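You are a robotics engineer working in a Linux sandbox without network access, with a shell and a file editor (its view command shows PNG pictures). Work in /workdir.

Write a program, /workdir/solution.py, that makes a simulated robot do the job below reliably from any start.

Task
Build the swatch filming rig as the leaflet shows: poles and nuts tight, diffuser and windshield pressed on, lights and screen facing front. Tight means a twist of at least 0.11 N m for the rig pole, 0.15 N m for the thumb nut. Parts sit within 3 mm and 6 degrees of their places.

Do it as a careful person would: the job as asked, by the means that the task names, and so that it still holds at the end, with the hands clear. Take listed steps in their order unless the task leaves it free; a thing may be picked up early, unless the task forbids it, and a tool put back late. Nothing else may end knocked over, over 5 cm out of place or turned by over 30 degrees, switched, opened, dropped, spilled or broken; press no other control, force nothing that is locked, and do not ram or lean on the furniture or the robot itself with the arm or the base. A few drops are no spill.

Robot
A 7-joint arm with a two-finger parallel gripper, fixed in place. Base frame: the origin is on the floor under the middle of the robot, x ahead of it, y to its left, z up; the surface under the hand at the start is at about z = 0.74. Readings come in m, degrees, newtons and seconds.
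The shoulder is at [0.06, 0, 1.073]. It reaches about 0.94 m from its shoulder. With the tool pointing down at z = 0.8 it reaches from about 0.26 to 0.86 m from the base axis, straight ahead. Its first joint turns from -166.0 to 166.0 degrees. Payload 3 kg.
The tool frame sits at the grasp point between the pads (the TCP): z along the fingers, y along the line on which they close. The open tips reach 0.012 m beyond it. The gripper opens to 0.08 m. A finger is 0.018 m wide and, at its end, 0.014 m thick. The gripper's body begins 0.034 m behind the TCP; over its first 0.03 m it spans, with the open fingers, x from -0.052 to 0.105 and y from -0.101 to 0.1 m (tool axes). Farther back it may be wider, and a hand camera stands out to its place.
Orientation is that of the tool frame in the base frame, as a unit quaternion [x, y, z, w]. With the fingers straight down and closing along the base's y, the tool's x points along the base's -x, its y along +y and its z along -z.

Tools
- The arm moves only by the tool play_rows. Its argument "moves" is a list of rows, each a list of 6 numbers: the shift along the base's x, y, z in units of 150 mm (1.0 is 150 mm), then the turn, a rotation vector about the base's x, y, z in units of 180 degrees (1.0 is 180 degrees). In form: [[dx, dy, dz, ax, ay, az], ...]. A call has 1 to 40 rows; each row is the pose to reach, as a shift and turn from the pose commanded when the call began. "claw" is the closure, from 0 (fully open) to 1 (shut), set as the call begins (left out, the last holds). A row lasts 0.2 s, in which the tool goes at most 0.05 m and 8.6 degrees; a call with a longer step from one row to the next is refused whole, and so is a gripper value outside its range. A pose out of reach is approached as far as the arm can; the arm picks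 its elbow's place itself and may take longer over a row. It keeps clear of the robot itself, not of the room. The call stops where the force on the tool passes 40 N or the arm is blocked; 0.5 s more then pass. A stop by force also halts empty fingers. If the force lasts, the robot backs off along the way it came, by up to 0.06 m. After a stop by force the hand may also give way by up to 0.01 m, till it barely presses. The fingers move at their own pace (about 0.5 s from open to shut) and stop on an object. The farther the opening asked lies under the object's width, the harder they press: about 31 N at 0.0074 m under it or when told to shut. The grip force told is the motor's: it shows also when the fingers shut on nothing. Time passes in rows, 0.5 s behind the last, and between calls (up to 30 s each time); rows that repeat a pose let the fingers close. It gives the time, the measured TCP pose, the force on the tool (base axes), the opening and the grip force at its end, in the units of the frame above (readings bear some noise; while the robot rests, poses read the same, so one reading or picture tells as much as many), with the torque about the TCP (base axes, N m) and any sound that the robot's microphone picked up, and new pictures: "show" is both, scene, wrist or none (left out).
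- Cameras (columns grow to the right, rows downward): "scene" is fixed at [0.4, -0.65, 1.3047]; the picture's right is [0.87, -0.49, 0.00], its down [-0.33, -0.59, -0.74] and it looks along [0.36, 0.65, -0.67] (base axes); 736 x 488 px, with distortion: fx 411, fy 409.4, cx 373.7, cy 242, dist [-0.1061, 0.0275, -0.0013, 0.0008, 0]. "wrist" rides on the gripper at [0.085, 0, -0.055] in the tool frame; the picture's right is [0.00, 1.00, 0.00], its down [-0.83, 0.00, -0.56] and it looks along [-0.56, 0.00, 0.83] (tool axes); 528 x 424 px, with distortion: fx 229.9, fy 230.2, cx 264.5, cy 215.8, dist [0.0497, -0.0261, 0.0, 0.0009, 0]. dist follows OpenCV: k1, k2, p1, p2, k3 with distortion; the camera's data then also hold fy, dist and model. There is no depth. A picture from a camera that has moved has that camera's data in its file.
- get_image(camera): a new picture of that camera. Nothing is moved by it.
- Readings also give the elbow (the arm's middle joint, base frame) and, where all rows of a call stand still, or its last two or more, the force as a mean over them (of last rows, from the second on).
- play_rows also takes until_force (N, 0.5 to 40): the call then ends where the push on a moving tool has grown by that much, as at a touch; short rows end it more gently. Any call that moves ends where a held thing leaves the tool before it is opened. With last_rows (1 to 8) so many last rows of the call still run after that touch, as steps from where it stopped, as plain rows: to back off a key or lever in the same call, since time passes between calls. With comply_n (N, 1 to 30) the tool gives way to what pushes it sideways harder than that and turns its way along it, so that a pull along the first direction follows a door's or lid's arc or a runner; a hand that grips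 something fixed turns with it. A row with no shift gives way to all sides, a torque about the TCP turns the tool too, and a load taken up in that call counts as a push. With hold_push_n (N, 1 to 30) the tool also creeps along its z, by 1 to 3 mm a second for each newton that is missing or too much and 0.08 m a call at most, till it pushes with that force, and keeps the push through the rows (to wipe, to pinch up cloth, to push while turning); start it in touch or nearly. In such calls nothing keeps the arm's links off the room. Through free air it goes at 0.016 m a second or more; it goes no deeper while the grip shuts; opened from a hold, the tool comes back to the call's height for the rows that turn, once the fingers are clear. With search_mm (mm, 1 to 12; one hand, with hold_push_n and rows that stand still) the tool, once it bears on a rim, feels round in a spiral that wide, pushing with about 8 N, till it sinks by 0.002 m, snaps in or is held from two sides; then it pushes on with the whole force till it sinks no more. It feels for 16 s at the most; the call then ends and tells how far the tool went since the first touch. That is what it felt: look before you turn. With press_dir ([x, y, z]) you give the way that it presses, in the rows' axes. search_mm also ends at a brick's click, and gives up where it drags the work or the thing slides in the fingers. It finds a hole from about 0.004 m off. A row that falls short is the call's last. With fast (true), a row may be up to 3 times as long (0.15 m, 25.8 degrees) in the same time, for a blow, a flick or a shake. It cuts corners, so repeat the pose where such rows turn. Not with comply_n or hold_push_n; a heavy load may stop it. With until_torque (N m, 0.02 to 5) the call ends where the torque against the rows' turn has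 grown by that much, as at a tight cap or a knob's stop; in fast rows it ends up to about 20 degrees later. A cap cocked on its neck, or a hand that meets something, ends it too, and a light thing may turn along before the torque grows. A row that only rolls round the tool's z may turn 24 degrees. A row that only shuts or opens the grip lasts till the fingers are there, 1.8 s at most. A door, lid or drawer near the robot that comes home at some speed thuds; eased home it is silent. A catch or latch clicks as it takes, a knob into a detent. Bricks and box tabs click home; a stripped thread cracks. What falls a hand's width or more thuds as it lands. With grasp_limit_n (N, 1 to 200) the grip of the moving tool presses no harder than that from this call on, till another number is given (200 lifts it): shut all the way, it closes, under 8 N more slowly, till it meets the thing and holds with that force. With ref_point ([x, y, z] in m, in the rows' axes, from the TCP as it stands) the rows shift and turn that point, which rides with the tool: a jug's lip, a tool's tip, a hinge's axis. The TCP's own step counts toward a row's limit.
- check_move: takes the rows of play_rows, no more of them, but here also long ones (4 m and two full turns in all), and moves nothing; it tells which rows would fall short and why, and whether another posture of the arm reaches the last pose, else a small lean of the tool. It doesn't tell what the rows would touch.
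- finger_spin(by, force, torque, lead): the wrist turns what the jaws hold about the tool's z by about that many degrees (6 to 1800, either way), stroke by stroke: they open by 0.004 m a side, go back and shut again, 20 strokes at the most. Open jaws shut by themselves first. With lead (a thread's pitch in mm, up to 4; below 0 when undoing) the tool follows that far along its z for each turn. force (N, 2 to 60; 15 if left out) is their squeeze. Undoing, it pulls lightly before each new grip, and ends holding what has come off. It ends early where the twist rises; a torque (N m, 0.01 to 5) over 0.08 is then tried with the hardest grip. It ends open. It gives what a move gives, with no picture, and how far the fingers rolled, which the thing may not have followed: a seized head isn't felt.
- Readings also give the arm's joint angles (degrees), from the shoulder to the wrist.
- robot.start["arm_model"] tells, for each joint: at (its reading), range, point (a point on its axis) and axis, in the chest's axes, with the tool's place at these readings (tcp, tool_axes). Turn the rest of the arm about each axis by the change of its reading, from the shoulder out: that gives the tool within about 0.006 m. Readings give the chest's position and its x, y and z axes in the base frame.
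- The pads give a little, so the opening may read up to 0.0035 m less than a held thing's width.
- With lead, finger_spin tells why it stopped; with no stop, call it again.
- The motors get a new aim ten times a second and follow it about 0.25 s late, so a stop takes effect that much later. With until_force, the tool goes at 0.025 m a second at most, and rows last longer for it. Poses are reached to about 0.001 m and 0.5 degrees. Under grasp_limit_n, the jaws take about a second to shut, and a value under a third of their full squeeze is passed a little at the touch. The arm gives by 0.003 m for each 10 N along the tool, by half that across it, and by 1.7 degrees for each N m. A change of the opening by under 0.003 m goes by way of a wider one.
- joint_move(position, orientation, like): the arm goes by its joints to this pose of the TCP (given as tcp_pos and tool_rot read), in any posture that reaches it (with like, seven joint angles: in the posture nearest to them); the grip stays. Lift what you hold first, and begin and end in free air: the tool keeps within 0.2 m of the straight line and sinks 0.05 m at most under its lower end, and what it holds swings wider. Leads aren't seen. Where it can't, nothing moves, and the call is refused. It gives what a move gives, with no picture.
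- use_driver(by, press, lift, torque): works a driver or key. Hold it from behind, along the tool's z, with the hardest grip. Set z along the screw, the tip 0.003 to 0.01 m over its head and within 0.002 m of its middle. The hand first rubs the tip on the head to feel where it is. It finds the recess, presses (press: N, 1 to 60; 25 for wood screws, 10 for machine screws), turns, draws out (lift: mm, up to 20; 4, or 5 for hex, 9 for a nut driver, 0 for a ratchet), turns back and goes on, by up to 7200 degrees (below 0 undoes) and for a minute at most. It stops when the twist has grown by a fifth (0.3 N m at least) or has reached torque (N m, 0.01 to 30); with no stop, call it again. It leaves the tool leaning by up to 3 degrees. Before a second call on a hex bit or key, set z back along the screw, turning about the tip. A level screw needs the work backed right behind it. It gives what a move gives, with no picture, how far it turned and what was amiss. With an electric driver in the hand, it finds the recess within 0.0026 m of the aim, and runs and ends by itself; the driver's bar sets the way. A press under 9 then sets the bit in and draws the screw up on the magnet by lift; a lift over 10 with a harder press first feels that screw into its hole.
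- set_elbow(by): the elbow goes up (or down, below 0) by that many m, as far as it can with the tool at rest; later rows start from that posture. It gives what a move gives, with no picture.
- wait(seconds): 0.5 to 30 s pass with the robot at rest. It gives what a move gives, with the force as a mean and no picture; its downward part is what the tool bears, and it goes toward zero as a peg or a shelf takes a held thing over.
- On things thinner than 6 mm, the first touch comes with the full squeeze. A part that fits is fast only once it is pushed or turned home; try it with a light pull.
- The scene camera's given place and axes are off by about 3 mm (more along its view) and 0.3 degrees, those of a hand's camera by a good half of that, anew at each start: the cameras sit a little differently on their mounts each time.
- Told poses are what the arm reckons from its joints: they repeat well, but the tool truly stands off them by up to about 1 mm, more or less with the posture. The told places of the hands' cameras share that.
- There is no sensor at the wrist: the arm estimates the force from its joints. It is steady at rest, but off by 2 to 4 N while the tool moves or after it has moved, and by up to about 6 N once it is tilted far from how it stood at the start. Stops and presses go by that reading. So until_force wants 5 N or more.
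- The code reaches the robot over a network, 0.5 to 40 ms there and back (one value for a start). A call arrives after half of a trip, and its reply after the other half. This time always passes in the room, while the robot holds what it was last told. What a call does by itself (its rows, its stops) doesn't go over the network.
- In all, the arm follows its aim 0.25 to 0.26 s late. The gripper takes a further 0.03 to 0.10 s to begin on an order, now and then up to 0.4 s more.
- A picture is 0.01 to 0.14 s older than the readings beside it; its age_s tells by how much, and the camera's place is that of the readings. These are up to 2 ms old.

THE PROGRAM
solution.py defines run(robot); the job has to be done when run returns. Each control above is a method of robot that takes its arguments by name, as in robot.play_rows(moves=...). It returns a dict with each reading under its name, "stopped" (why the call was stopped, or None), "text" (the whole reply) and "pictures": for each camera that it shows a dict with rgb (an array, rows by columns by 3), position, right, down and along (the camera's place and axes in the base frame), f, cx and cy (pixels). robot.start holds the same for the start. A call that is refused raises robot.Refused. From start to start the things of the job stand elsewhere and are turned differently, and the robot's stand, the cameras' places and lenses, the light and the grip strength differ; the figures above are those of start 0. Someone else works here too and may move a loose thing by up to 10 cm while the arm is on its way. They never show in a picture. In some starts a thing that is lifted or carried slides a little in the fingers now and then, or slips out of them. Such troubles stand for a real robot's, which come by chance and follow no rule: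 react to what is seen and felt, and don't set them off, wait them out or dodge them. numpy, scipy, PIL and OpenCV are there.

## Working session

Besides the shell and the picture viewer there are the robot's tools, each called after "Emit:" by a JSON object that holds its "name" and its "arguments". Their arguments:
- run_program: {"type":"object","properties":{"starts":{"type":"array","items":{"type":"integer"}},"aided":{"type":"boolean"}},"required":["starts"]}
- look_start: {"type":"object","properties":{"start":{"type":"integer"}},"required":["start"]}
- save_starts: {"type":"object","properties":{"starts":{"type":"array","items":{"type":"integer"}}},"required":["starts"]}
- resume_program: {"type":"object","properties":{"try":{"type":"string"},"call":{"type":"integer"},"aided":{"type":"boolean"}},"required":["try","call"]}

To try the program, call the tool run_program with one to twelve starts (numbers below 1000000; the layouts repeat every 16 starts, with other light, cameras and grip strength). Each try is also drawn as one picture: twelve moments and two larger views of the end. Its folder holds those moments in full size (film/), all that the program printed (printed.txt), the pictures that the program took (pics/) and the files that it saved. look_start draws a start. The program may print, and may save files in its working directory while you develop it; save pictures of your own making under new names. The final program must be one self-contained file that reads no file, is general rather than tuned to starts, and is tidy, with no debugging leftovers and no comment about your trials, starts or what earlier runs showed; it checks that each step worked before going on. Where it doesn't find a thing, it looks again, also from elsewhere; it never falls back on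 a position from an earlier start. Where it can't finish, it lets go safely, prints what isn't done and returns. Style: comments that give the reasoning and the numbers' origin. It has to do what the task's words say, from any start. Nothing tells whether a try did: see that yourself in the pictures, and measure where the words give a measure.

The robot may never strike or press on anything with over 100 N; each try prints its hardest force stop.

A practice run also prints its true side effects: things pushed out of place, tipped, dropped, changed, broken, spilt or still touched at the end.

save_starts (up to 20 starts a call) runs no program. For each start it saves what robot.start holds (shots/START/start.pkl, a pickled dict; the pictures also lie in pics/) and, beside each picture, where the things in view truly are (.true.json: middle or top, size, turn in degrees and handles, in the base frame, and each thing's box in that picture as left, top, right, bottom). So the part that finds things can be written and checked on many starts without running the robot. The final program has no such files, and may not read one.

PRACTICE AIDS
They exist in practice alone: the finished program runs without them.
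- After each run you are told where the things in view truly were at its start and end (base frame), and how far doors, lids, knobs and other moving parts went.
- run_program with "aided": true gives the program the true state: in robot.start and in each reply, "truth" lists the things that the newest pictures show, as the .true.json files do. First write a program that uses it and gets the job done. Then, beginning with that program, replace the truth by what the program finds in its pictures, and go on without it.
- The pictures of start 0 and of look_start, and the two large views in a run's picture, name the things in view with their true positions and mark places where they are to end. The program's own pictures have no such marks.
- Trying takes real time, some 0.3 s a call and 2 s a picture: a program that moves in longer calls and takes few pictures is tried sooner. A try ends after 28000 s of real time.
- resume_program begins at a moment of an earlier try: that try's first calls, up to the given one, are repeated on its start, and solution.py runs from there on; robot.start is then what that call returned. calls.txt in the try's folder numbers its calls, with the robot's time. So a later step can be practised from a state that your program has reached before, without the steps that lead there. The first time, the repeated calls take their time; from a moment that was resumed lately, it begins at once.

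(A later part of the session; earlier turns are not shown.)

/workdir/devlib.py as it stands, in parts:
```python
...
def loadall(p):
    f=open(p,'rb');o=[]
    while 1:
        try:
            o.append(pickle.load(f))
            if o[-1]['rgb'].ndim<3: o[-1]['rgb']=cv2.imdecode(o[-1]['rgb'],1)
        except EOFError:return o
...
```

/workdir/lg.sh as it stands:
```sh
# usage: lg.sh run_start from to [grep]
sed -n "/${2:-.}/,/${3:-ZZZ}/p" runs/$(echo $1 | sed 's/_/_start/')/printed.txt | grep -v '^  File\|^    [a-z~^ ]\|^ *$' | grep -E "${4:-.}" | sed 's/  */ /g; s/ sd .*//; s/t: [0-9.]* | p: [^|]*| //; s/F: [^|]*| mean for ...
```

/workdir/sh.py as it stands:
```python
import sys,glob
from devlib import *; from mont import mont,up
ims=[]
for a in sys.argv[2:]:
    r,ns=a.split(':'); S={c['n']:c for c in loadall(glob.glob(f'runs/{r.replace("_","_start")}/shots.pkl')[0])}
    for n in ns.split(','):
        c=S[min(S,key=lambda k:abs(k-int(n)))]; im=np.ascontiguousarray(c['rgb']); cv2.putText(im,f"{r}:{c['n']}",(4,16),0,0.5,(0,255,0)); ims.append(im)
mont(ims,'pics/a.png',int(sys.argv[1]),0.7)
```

Emit:
{"name": "run_program", "arguments": {"starts": [65,70,74,79], "aided": true}}

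```text
start 65: the program ran to its end; ended at 2713 s after 1332 calls; force stops 0; side effects: none; picture: runs/034_start65/film.png
truly, at the start (base frame, m): rig foot middle [0.599, -0.084, 0.756], turned -89.0 degrees; cross bar middle [0.731, -0.121, 0.748], turned -86.0 degrees; ring light middle [0.665, 0.115, 0.749], turned -90.0 degrees; microphone middle [0.533, -0.49, 0.774], turned -82.0 degrees; fill light middle [0.634, -0.303, 0.781], turned -90.0 degrees; colour filter middle [0.73, -0.291, 0.769], turned -88.0 degrees; shutter remote middle [0.784, -0.25, 0.765], turned 83.0 degrees; battery pack middle [0.722, -0.557, 0.757], turned -176.0 degrees; phone middle [0.749, -0.398, 0.819], turned -89.0 degrees; rig pole middle [0.434, 0.168, 0.789], turned -68.0 degrees; rig pole middle [0.524, 0.274, 0.789], turned -66.0 degrees; thumb nut middle [0.439, -0.257, 0.747], turned -107.0 degrees; thumb nut middle [0.534, -0.243, 0.747], turned -77.0 degrees; diffuser ring middle [0.728, 0.281, 0.745], turned 23.0 degrees; foam windshield middle [0.671, -0.377, 0.757], turned -133.0 degrees
truly, at the end (base frame, m): rig foot middle [0.598, -0.083, 0.756], turned -90.0 degrees; cross bar middle [0.629, -0.083, 0.847], turned 91.0 degrees; ring light middle [0.627, -0.082, 0.948], turned -89.0 degrees; microphone middle [0.628, -0.023, 0.877], turned -89.0 degrees; fill light middle [0.629, -0.143, 0.878], turned -89.0 degrees; colour filter middle [0.619, -0.144, 0.901], turned 90.0 degrees; shutter remote middle [0.568, -0.163, 0.773], turned -88.0 degrees; battery pack middle [0.722, -0.557, 0.757], turned -176.0 degrees; phone middle [0.558, -0.083, 0.819], turned -90.0 degrees; rig pole middle [0.629, -0.178, 0.814], turned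 22.0 degrees; rig pole middle [0.628, 0.012, 0.814], turned -3.0 degrees; thumb nut middle [0.629, -0.178, 0.863], turned 92.0 degrees; thumb nut middle [0.628, 0.012, 0.863], turned 119.0 degrees; diffuser ring middle [0.615, -0.082, 0.99], turned 91.0 degrees; foam windshield middle [0.671, -0.377, 0.757], turned -133.0 degrees

start 70: the program ran to its end; ended at 2001 s after 928 calls; force stops 0; side effects: none; picture: runs/034_start70/film.png
truly, at the start (base frame, m): rig foot middle [0.627, -0.055, 0.756], turned -93.0 degrees; cross bar middle [0.739, -0.068, 0.748], turned -96.0 degrees; ring light middle [0.685, 0.181, 0.749], turned -94.0 degrees; microphone middle [0.503, -0.278, 0.774], turned -3.0 degrees; fill light middle [0.618, -0.303, 0.781], turned -120.0 degrees; colour filter middle [0.723, -0.243, 0.769], turned -97.0 degrees; shutter remote middle [0.448, -0.035, 0.765], turned -118.0 degrees; battery pack middle [0.453, -0.343, 0.757], turned 21.0 degrees; phone middle [0.766, -0.35, 0.819], turned -71.0 degrees; rig pole middle [0.487, 0.164, 0.789], turned -77.0 degrees; rig pole middle [0.52, 0.282, 0.789], turned -111.0 degrees; thumb nut middle [0.474, -0.213, 0.747], turned -83.0 degrees; thumb nut middle [0.55, -0.32, 0.747], turned -67.0 degrees; diffuser ring middle [0.696, 0.38, 0.745], turned -42.0 degrees; foam windshield middle [0.584, -0.369, 0.757], turned -1.0 degrees
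truly, at the end (base frame, m): rig foot middle [0.627, -0.055, 0.756], turned -93.0 degrees; cross bar middle [0.657, -0.056, 0.847], turned -93.0 degrees; ring light middle [0.656, -0.056, 0.948], turned -94.0 degrees; microphone middle [0.661, 0.004, 0.877], turned 175.0 degrees; fill light middle [0.653, -0.116, 0.878], turned -93.0 degrees; colour filter middle [0.715, -0.186, 0.742], turned 174.0 degrees; shutter remote middle [0.592, -0.133, 0.773], turned -94.0 degrees; battery pack middle [0.647, -0.056, 0.769], turned -94.0 degrees; phone middle [0.587, -0.053, 0.819], turned -92.0 degrees; rig pole middle [0.651, -0.151, 0.814], turned 129.0 degrees; rig pole middle [0.662, 0.038, 0.814], turned 126.0 degrees; thumb nut middle [0.662, 0.038, 0.863], turned 18.0 degrees; thumb nut middle [0.651, -0.151, 0.863], turned -84.0 degrees; diffuser ring middle [0.644, -0.055, 0.99], turned -94.0 degrees; foam windshield middle [0.661, 0.004, 0.905], turned 74.0 degrees

start 74: the program ran to its end; ended at 2924 s after 1242 calls; force stops 0; side effects: none; picture: runs/034_start74/film.png
truly, at the start (base frame, m): rig foot middle [0.512, 0.378, 0.756], turned 120.0 degrees; cross bar middle [0.621, 0.494, 0.748], turned -37.0 degrees; ring light middle [0.453, 0.61, 0.749], turned -45.0 degrees; microphone middle [0.376, 0.317, 0.774], turned -62.0 degrees; fill light middle [0.701, 0.238, 0.781], turned -38.0 degrees; colour filter middle [0.766, 0.397, 0.769], turned -45.0 degrees; shutter remote middle [0.824, 0.322, 0.765], turned -4.0 degrees; battery pack middle [0.806, 0.031, 0.757], turned 57.0 degrees; phone middle [0.872, 0.228, 0.819], turned -57.0 degrees; rig pole middle [0.362, 0.487, 0.789], turned -68.0 degrees; rig pole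 middle [0.232, 0.563, 0.789], turned -49.0 degrees; thumb nut middle [0.52, 0.175, 0.747], turned -40.0 degrees; thumb nut middle [0.574, 0.159, 0.747], turned -42.0 degrees; diffuser ring middle [0.355, 0.737, 0.745], turned -26.0 degrees; foam windshield middle [0.636, 0.199, 0.757], turned -52.0 degrees
truly, at the end (base frame, m): rig foot middle [0.51, 0.378, 0.756], turned 121.0 degrees; cross bar middle [0.485, 0.361, 0.847], turned -59.0 degrees; ring light middle [0.487, 0.362, 0.948], turned 122.0 degrees; microphone middle [0.516, 0.31, 0.877], turned 28.0 degrees; fill light middle [0.456, 0.414, 0.878], turned 121.0 degrees; colour filter middle [0.464, 0.418, 0.901], turned 121.0 degrees; shutter remote middle [0.496, 0.461, 0.773], turned -59.0 degrees; battery pack middle [0.494, 0.367, 0.769], turned -60.0 degrees; phone middle [0.544, 0.398, 0.819], turned 120.0 degrees; rig pole middle [0.436, 0.444, 0.814], turned -172.0 degrees; rig pole middle [0.533, 0.281, 0.814], turned -33.0 degrees; thumb nut middle [0.436, 0.444, 0.863], turned -30.0 degrees; thumb nut middle [0.533, 0.281, 0.863], turned 91.0 degrees; diffuser ring middle [0.701, -0.081, 0.745], turned 76.0 degrees; foam windshield middle [0.516, 0.31, 0.905], turned 84.0 degrees

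start 79: the program ran to its end; ended at 2106 s after 985 calls; force stops 0; side effects: none; picture: runs/034_start79/film.png
truly, at the start (base frame, m): rig foot middle [0.431, 0.356, 0.756], turned -107.0 degrees; cross bar middle [0.548, 0.472, 0.748], turned -44.0 degrees; ring light middle [0.389, 0.623, 0.749], turned -45.0 degrees; microphone middle [0.557, 0.191, 0.774], turned 176.0 degrees; fill light middle [0.664, 0.289, 0.781], turned -45.0 degrees; colour filter middle [0.661, 0.469, 0.769], turned -56.0 degrees; shutter remote middle [0.799, 0.268, 0.765], turned 105.0 degrees; battery pack middle [0.793, 0.066, 0.757], turned 163.0 degrees; phone middle [0.845, 0.341, 0.819], turned -68.0 degrees; rig pole middle [0.292, 0.544, 0.789], turned -22.0 degrees; rig pole middle [0.214, 0.479, 0.789], turned -39.0 degrees; thumb nut middle [0.573, 0.299, 0.747], turned -172.0 degrees; thumb nut middle [0.501, 0.227, 0.747], turned -79.0 degrees; diffuser ring middle [0.318, 0.824, 0.745], turned 97.0 degrees; foam windshield middle [0.752, 0.246, 0.757], turned -65.0 degrees
truly, at the end (base frame, m): rig foot middle [0.43, 0.356, 0.756], turned -107.0 degrees; cross bar middle [0.459, 0.348, 0.847], turned -107.0 degrees; ring light middle [0.458, 0.348, 0.948], turned -107.0 degrees; microphone middle [0.477, 0.405, 0.877], turned 157.0 degrees; fill light middle [0.44, 0.291, 0.878], turned -107.0 degrees; colour filter middle [0.432, 0.293, 0.901], turned 73.0 degrees; shutter remote middle [0.377, 0.288, 0.773], turned 72.0 degrees; battery pack middle [0.449, 0.35, 0.769], turned -107.0 degrees; phone middle [0.865, 0.351, 0.828], turned -69.0 degrees; rig pole middle [0.431, 0.256, 0.814], turned 100.0 degrees; rig pole middle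 [0.487, 0.438, 0.814], turned 34.0 degrees; thumb nut middle [0.487, 0.438, 0.863], turned 20.0 degrees; thumb nut middle [0.431, 0.256, 0.863], turned -155.0 degrees; diffuser ring middle [0.446, 0.352, 0.99], turned -107.0 degrees; foam windshield middle [0.477, 0.405, 0.905], turned -7.0 degrees
```

```bash
cd /workdir; for s in 65 70 74 79; do echo "== $s"; sh lg.sh 034_$s . ZZZ "DROP|SKIP|Trying|DONE|Error|label" 110 | grep -v "slipped out" | uniq -c | sed 's/^ *1 //; s/Trying again: the //' | tr '\n' ';'; echo; done
```

```text
== 65
DROP rig pole 64 42 [ 4. -18. -0.];label -0.00028253347 -0.0;hand can't get at the battery pack or its place.;label 0.0037159547 -0.0;hand can't get at the battery pack or its place.;label 0.012130164 -0.0;hand can't get at the battery pack or its place.;DROP phone 308 11 [-4. 9. -0.];SKIP battery pack;DROP cross bar 399 49 [-1. 0. 0.];DROP thumb nut 508 49 [8. 9. 0.];label -0.0 0.8058172;label 0.7375489 -0.0;label -0.0 -0.21928866;DROP microphone 745 11 [ 1. 5. -0.];      4 foam windshield doesn't show as it was thought to stand.;SKIP foam windshield;DROP diffuser ring 1074 10 [ -7. -19. 0.];fingers shut to 9.6 mm on the shutter remote.;DROP shutter remote 1198 20 [-2. 2. -0.];DONE 1332 01:20:18;
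== 70
DROP microphone 378 6 [13. 23. -0.];DROP colour filter 458 9 [-1. 1. -0.];DROP foam windshield 510 40 [ 1. 11. -0.];colour filter is nowhere to be seen.;SKIP colour filter;DROP shutter remote 753 43 [ 4. -0. -0.];DROP phone 854 29 [-3. 6. -0.];DONE 928 01:10:07;
== 74
DROP rig pole 99 11 [ 20. -13. -0.];DROP thumb nut 245 49 [-4. 16. 0.];label -0.0 -0.21526189;thumb nut doesn't show as it was thought to stand.;label -0.0 -0.28506196;right nut didn't come tight (None).;thumb nut is nowhere to be seen.;SKIP thumb nut;DROP fill light 436 14 [-15. 11. -0.];DROP microphone 506 30 [18. 8. -0.];DROP colour filter 573 30 [-1. -0. -0.];DROP ring light 675 38 [ 4. -16. 0.];      4 arm fell short (None).;SKIP diffuser ring;DROP phone 1094 43 [-20. 8. -0.];      2 phone doesn't show as it was thought to stand.;DONE 1242 01:24:59;
== 79
DROP battery pack 65 34 [-22. 18. -0.];label 0.02746538 -0.0;DROP thumb nut 263 40 [-11. 4. 0.];label -0.0 -0.41889524;DROP microphone 437 2 [-6. 8. -0.];DROP colour filter 521 15 [-19. -9. -0.];DROP foam windshield 600 8 [-21. 7. -0.];DROP ring light 683 27 [ 3. -22. 0.];DROP shutter remote 835 46 [-4. 1. -0.];DROP phone 913 43 [-23. 1. -0.];phone is nowhere to be seen.;SKIP phone;DONE 985 01:12:46;
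```

```bash
cd /workdir; sh lg.sh 034_65 . "SKIP batt" "pick|STEP" 120 | head -14; sh lg.sh 028_49 . "STEP cross" "pick|STEP" 130 | head; sh lg.sh 034_65 "STEP windshield" "SKIP foam" "pick|confirm|FIND" 130 | head -8; echo; sh lg.sh 034_74 "DROP thumb" "SKIP thumb" "pick|confirm|FIND|spin|down t" 170 | sed 's/mF[^|]*|//' | head -32
```

```text
STEP battery pack 49 101.6 00:38:53
 pick rig pole 49 cost 0.0 tilt 0 gap 34 [ 0. 0. 67.] [ 31. 25. 0. 129. 0. 26. 91.] None False
STEP battery pack 88 182.7 00:40:20
 pick rig pole 88 cost 0.0 tilt 0 gap 34 [ 0. 0. 67.] [ 30. 25. -0. 129. -0. 26. -104.] None False
STEP battery pack 120 308.4 00:42:16
 pick rig pole 120 cost 0.0 tilt 0 gap 34 [ 0. 0. 67.] [ 24. 12. -0. 154. -0. 14. -51.] None False
STEP battery pack 155 425.3 00:44:11
STEP battery pack 180 474.0 00:44:53
STEP battery pack 236 575.3 00:46:22
STEP battery pack 292 683.0 00:47:58
 pick phone 292 cost 14.7 tilt 8 gap 80 [ 0. -0. 117.] [-31. 57. 0. 62. 5. 54. -34.] None [540. 280. 740.]
STEP cross bar 339 776.6 00:49:32
 pick cross bar 339 cost 6.4 tilt 9 gap 38 [ 0. 2. 21.] [ -9. 47. -1. 99. -12. 28. -93.] None [520. 280. 740.]
STEP cross bar 374 825.5 00:50:15
STEP battery pack 49 110.4 22:55:56
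 pick rig pole 49 cost 0.0 tilt 0 gap 34 [ 0. -0. 67.] [ 24. 12. -0. 154. -0. 14. -186.] None False
STEP battery pack 84 256.0 22:59:50
 pick rig pole 84 cost 0.0 tilt 0 gap 34 [ 0. 0. 67.] [ 31. 25. 0. 129. -0. 26. 31.] None False
STEP battery pack 118 381.8 23:02:00
 pick phone 118 cost 14.6 tilt 8 gap 80 [ 0. -0. 116.] [-31. 57. 0. 62. 5. 54. -34.] None [520. 320. 740.]
STEP battery pack 144 431.3 23:03:42
 pick battery pack 144 cost 11.0 tilt 38 gap 72 [-0. 2. 34.] [ -31. 83. -16. 36. -22. 39. -111.] None False
STEP cross bar 187 485.9 23:04:43
 pick cross bar 187 cost 7.9 tilt 7 gap 38 [ 0. 0. 23.] [ -9. 48. -1. 94. -12. 36. -94.] None False
 pick foam windshield 841 cost 1.2 tilt 30 gap 40 [-1. 1. 26.] [-29. 50. -6. 97. -55. 11. -99.] None False
 confirm 845 remot=52 batte=51 *winds=58
 confirm 850 remot=53 phone=41 *winds=0
 FIND foam windshield 4 0.34 (([ 672., -371., 755.]), 81, array([ 1., -0., -0.]), 1)
 FIND foam windshield 8 0.33 (([ 676., -375., 755.]), 21, array([ 1., -0., -0.]), 1)
 FIND foam windshield 12 0.37 (([ 674., -383., 755.]), -62, array([ 1., -0., -0.]), 1)
 FIND foam windshield 14 0.77 (([ 670., -377., 758.]), 0, array([-0., -0., 1.]), 1)
 pick foam windshield 884 cost 1.1 tilt 30 gap 40 [-1. 1. 26.] [-29. 50. -6. 97. -55. 11. -99.] None False

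 FIND thumb nut 4 0.84 (([573., 159., 748.]), 0, array([-0., -0., 1.]), 1)
 FIND thumb nut 6 0.84 (([573., 159., 748.]), 0, array([-0., -0., 1.]), 1)
 pick thumb nut 263 cost 0.5 tilt 0 gap 38 [ 0. 0. 16.] [ 17. 32. 0. 127. 0. 20. -43.] None False
 confirm 267 nut=64 winds=52 *nut=62
 confirm 270 nut=76 winds=68 *nut=76
 confirm 272 nut=54 *nut=0
 FIND thumb nut 4 0.78 (([628., 120., 748.]), 0, array([-0., -0., 1.]), 1)
 FIND thumb nut 6 0.84 (([628., 120., 748.]), 0, array([-0., -0., 1.]), 1)
 pick thumb nut 289 cost 0.4 tilt 0 gap 38 [ 0. 0. 16.] [ 12. 37. 0. 118. 0. 25. -78.] None False
 confirm 292 nut=70 winds=72 *nut=53
 confirm 295 nut=75 winds=69 micro=68 remot=62 *nut=81
 confirm 297 nut=67 winds=67 *nut=76
 confirm 299 nut=67 winds=63 *nut=74
 confirm 307 *foot=57 nut=66 winds=58 micro=72
 down true-goal [ 0.73 -1.24 5.83] 104.0 0 ('foot', ([ 0.92, -0.51, -0.74]), 120.0, 0)
 spin 312 [ 0.08 -0.46 -0.1 ] [ 0.61 -0.21 179.42]  gap: 0.039 | fingers rolled: 720.0 | strokes: 5
 spin 314 [ 0.08 -0.16 -1.7 ] [ 0.61 -0.21 178.94]  gap: 0.039 | fingers rolled: 720.0 | strokes: 6
 spin 316 [ 0.07 -0.32 -2.6 ] [ 1.22 -0.41 178.94]  gap: 0.039 | fingers rolled: 720.0 | strokes: 6
 spin 318 [ 0.2 -0.13 -2.3 ] [ 0.52 0.14 178.69]  gap: 0.04 | fingers rolled: 55.0 | strokes: 2 | stopped: the twist at the wrist rose to the tor
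 pick thumb nut 325 cost 0.5 tilt 0 gap 38 [ 0. 0. 16.] [ 21. 28. -0. 136. -0. 15. -189.] None False
 confirm 329 fill_=57 filte=66 *nut=76 winds=72
 confirm 334 *nut=58
 confirm 336 *nut=59
 confirm 338 *nut=69
 confirm 347 *foot=64
 down true-goal [ 1.06 -0.94 5.75] -10.0 0 ('foot', ([ 0.39, -0.21, -0.8 ]), 121.0, 0)
 spin 352 [ 0.6 0.94 -1.5 ] [ -0.49 0.13 179.74]  gap: 0.039 | fingers rolled: 720.0 | strokes: 5
 spin 354 [ 0.5 0.84 -1.7 ] [ -0.49 0.13 179.33]  gap: 0.039 | fingers rolled: 720.0 | strokes: 6
 spin 356 [ 0.44 0.58 -2.1 ] [ -0.67 0.44 179.17]  gap: 0.0397 | fingers rolled: 720.0 | strokes: 6
 spin 358 [-0.09 0.26 -0.2 ] [ -0. 0. 179.59]  gap: 0.0384 | fingers rolled: 720.0 | strokes: 7
 spin 360 [ 0.06 -0. -0.1 ] [ -0.83 0.35 179.74]  gap: 0.0387 | fingers rolled: 720.0 | strokes: 6
 spin 362 [0.31 0.66 0.2 ] [ -0. 0. 179.84]  gap: 0.0387 | fingers rolled: 720.0 | strokes: 6
```

```bash
cd /workdir; sh lg.sh 034_74 "STEP diffuser" "SKIP diff" "pick|!|down|Trying" 260 | head -8; sh lg.sh 034_70 "DROP colour" "SKIP colour" "pick|FIND col|TRUE.*colour" 130 | head -12;  sh lg.sh 034_79 "DROP phone" "SKIP ph" "FIND ph|TRUE.*phone" 130 | head -5; sh lg.sh 034_65 "STEP shutter" "DROP shutter" "pick" 130
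```

```text
 pick diffuser ring 788 cost 14.8 tilt 45 gap 30 [50. -2. 18.] [61. 66. 9. 70. 73. 12. 83.] None False
 ! 811 joint_move REFUSED it found no way there; nothing moved
 ! 813 joint_move REFUSED it found no way there; nothing moved
 ! 815 joint_move REFUSED it found no way there; nothing moved
 ! 817 joint_move REFUSED it found no way there; nothing moved
Trying again: the arm fell short (None).
 pick diffuser ring 844 cost 14.6 tilt 45 gap 30 [ 2. 50. 18.] [-18. 46. 9. 103. 120. 16. 35.] None False
 ! 866 joint_move REFUSED it found no way there; nothing moved
 TRUE MOVE 463 colour filter [ 723. -243. 769.] [ 715. -186. 742.] 90 tcp [ 722. -241. 1060.]
 FIND colour filter 4 0.44 (([ 715., -186., 742.]), 174, array([-0., 1., -0.]), 1)
 FIND colour filter 8 0.44 (([ 715., -186., 742.]), -6, array([0., 1., 0.]), 1)
 FIND colour filter 12 0.46 (([ 715., -186., 741.]), -5, array([-0., 1., 0.]), 1)
 FIND colour filter 14 0.50 (([ 715., -186., 742.]), 174, array([ 0., 1., -0.]), 1)
 pick foam windshield 493 cost 0.0 tilt 0 gap 40 [-0. -0. 23.] [ -35. 43. 0. 105. -0. 33. -125.] None False
 pick foam windshield 545 cost 0.0 tilt 0 gap 40 [ 0. 0. 23.] [ -35. 43. 0. 104. -0. 33. -125.] None False
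 FIND colour filter 4 0.44 (([ 715., -186., 741.]), 175, array([-0., 1., 0.]), 1)
 FIND colour filter 8 0.44 (([ 715., -186., 741.]), -6, array([ 0., 1., -0.]), 1)
 FIND colour filter 12 0.28 (([ 715., -187., 742.]), -8, array([ 0., 1., -0.]), 1)
 FIND colour filter 16 0.31 (([ 716., -186., 741.]), 174, array([0., 1., 0.]), 1)
 TRUE MOVE 918 phone [845. 341. 819.] [865. 351. 828.] 17 tcp [ 732. 336. 1060.]
 FIND phone 4 0.36 (([849., 344., 819.]), -72, array([-0., -0., 1.]), 2)
 FIND phone 8 0.33 (([851., 344., 819.]), -69, array([0., 0., 1.]), 2)
 FIND phone 12 0.35 (([849., 343., 819.]), -72, array([-0., -0., 1.]), 2)
 FIND phone 16 0.37 (([849., 343., 819.]), -71, array([-0., -0., 1.]), 2)
 pick shutter remote 1143 cost 12.8 tilt 22 gap 44 [-1. 1. 56.] [-22. 55. 2. 79. 29. 36. 103.] None [580. 220. 740.]
 pick shutter remote 1181 cost 9.9 tilt 30 gap 22 [-1. 0. 53.] [-23. 56. 3. 78. 41. 36. 90.] None [580. 220. 740.]
 pick shutter remote 1218 cost 8.8 tilt 30 gap 22 [-2. 0. 49.] [-23. 56. 3. 79. 42. 34. 92.] None [580. 220. 740.]
 pick shutter remote 1246 cost 2.2 tilt 38 gap 42 [ 0. -2. 44.] [ 14. 32. 3. 122. 71. 36. -136.] None False
 pick phone 1282 cost 1.6 tilt 30 gap 80 [ 0. -1. 134.] [-32. 47. 2. 84. 32. 26. -58.] None False
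```

```bash
cd /workdir; sh lg.sh 034_74 "spin 352" "SKIP thumb" "spin|!|FIND" 170 | sed 's/\[ *[-0-9. ]*17[89][.0-9]*\]//' | head -12; python3 sh.py 2 034_65:845,850; python3 - <<'E'
from u0 import *
for c in loadall('runs/034_start74/shots.pkl'):
    if 800<c['n']<822 or c['n'] in(344,349,351): print(c['n'],c['by'],c['joints'].round(),c['tool'][:3,3].round(),c['gap'])
E
grep -h "grip_force\|grip force" runs/034_start74/*.txt | head -2
```

```text
 spin 352 [ 0.6 0.94 -1.5 ]  mF: [1.34, 0.26, 0.65] | gap: 0.039 | fingers rolled: 720.0 | strokes: 5
 spin 354 [ 0.5 0.84 -1.7 ]  mF: [1.86, 0.02, 2.07] | gap: 0.039 | fingers rolled: 720.0 | strokes: 6
 spin 356 [ 0.44 0.58 -2.1 ]  mF: [1.95, -0.21, 1.65] | gap: 0.0397 | fingers rolled: 720.0 | strokes: 6
 spin 358 [-0.09 0.26 -0.2 ]  mF: [1.82, 0.28, 1.47] | gap: 0.0384 | fingers rolled: 720.0 | strokes: 7
 spin 360 [ 0.06 -0. -0.1 ]  mF: [0.85, 0.03, 1.47] | gap: 0.0387 | fingers rolled: 720.0 | strokes: 6
 spin 362 [0.31 0.66 0.2 ]  mF: [1.94, 0.45, 1.43] | gap: 0.0387 | fingers rolled: 720.0 | strokes: 6
 spin 364 [-0.02 0.63 0.9 ] [ 0.45 -0.14 30.21] mF: [0.82, 0.86, 1.28] | gap: 0.0384 | fingers rolled: 690.0 | strokes: 7
 spin 366 [-0.69 3.06 2. ] [-0.12 -0.08 30.7 ] mF: [1.47, 0.02, 1.79] | gap: 0.0387 | fingers rolled: 720.0 | strokes: 6
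 FIND thumb nut 4 0.01 (([408., 414., 753.]), -115, array([ 1., 0., -0.]), 1)
 FIND thumb nut 8 0.26 (([982., -7., 753.]), 26, array([1., 0., 0.]), 1)
 FIND thumb nut 12 0.20 (([963., 9., 753.]), -42, array([ 1., 0., -0.]), 1)
 FIND thumb nut 16 0.21 (([951., 22., 753.]), -119, array([ 1., 0., -0.]), 1)
351 note [  46.   21.    3.  121.   -2.   38. -190.] [437. 443. 878.] 25.0
802 approach [60. 66. 10. 70. 72. 12. 83.] [405. 734. 758.] 30.099999999999998
805 pick [60. 66. 10. 70. 72. 12. 83.] [406. 734. 758.] 17.3
820 bring [  1.  35.  -2. 116. -74.  44. -43.] [652. -91. 801.] 17.3
```

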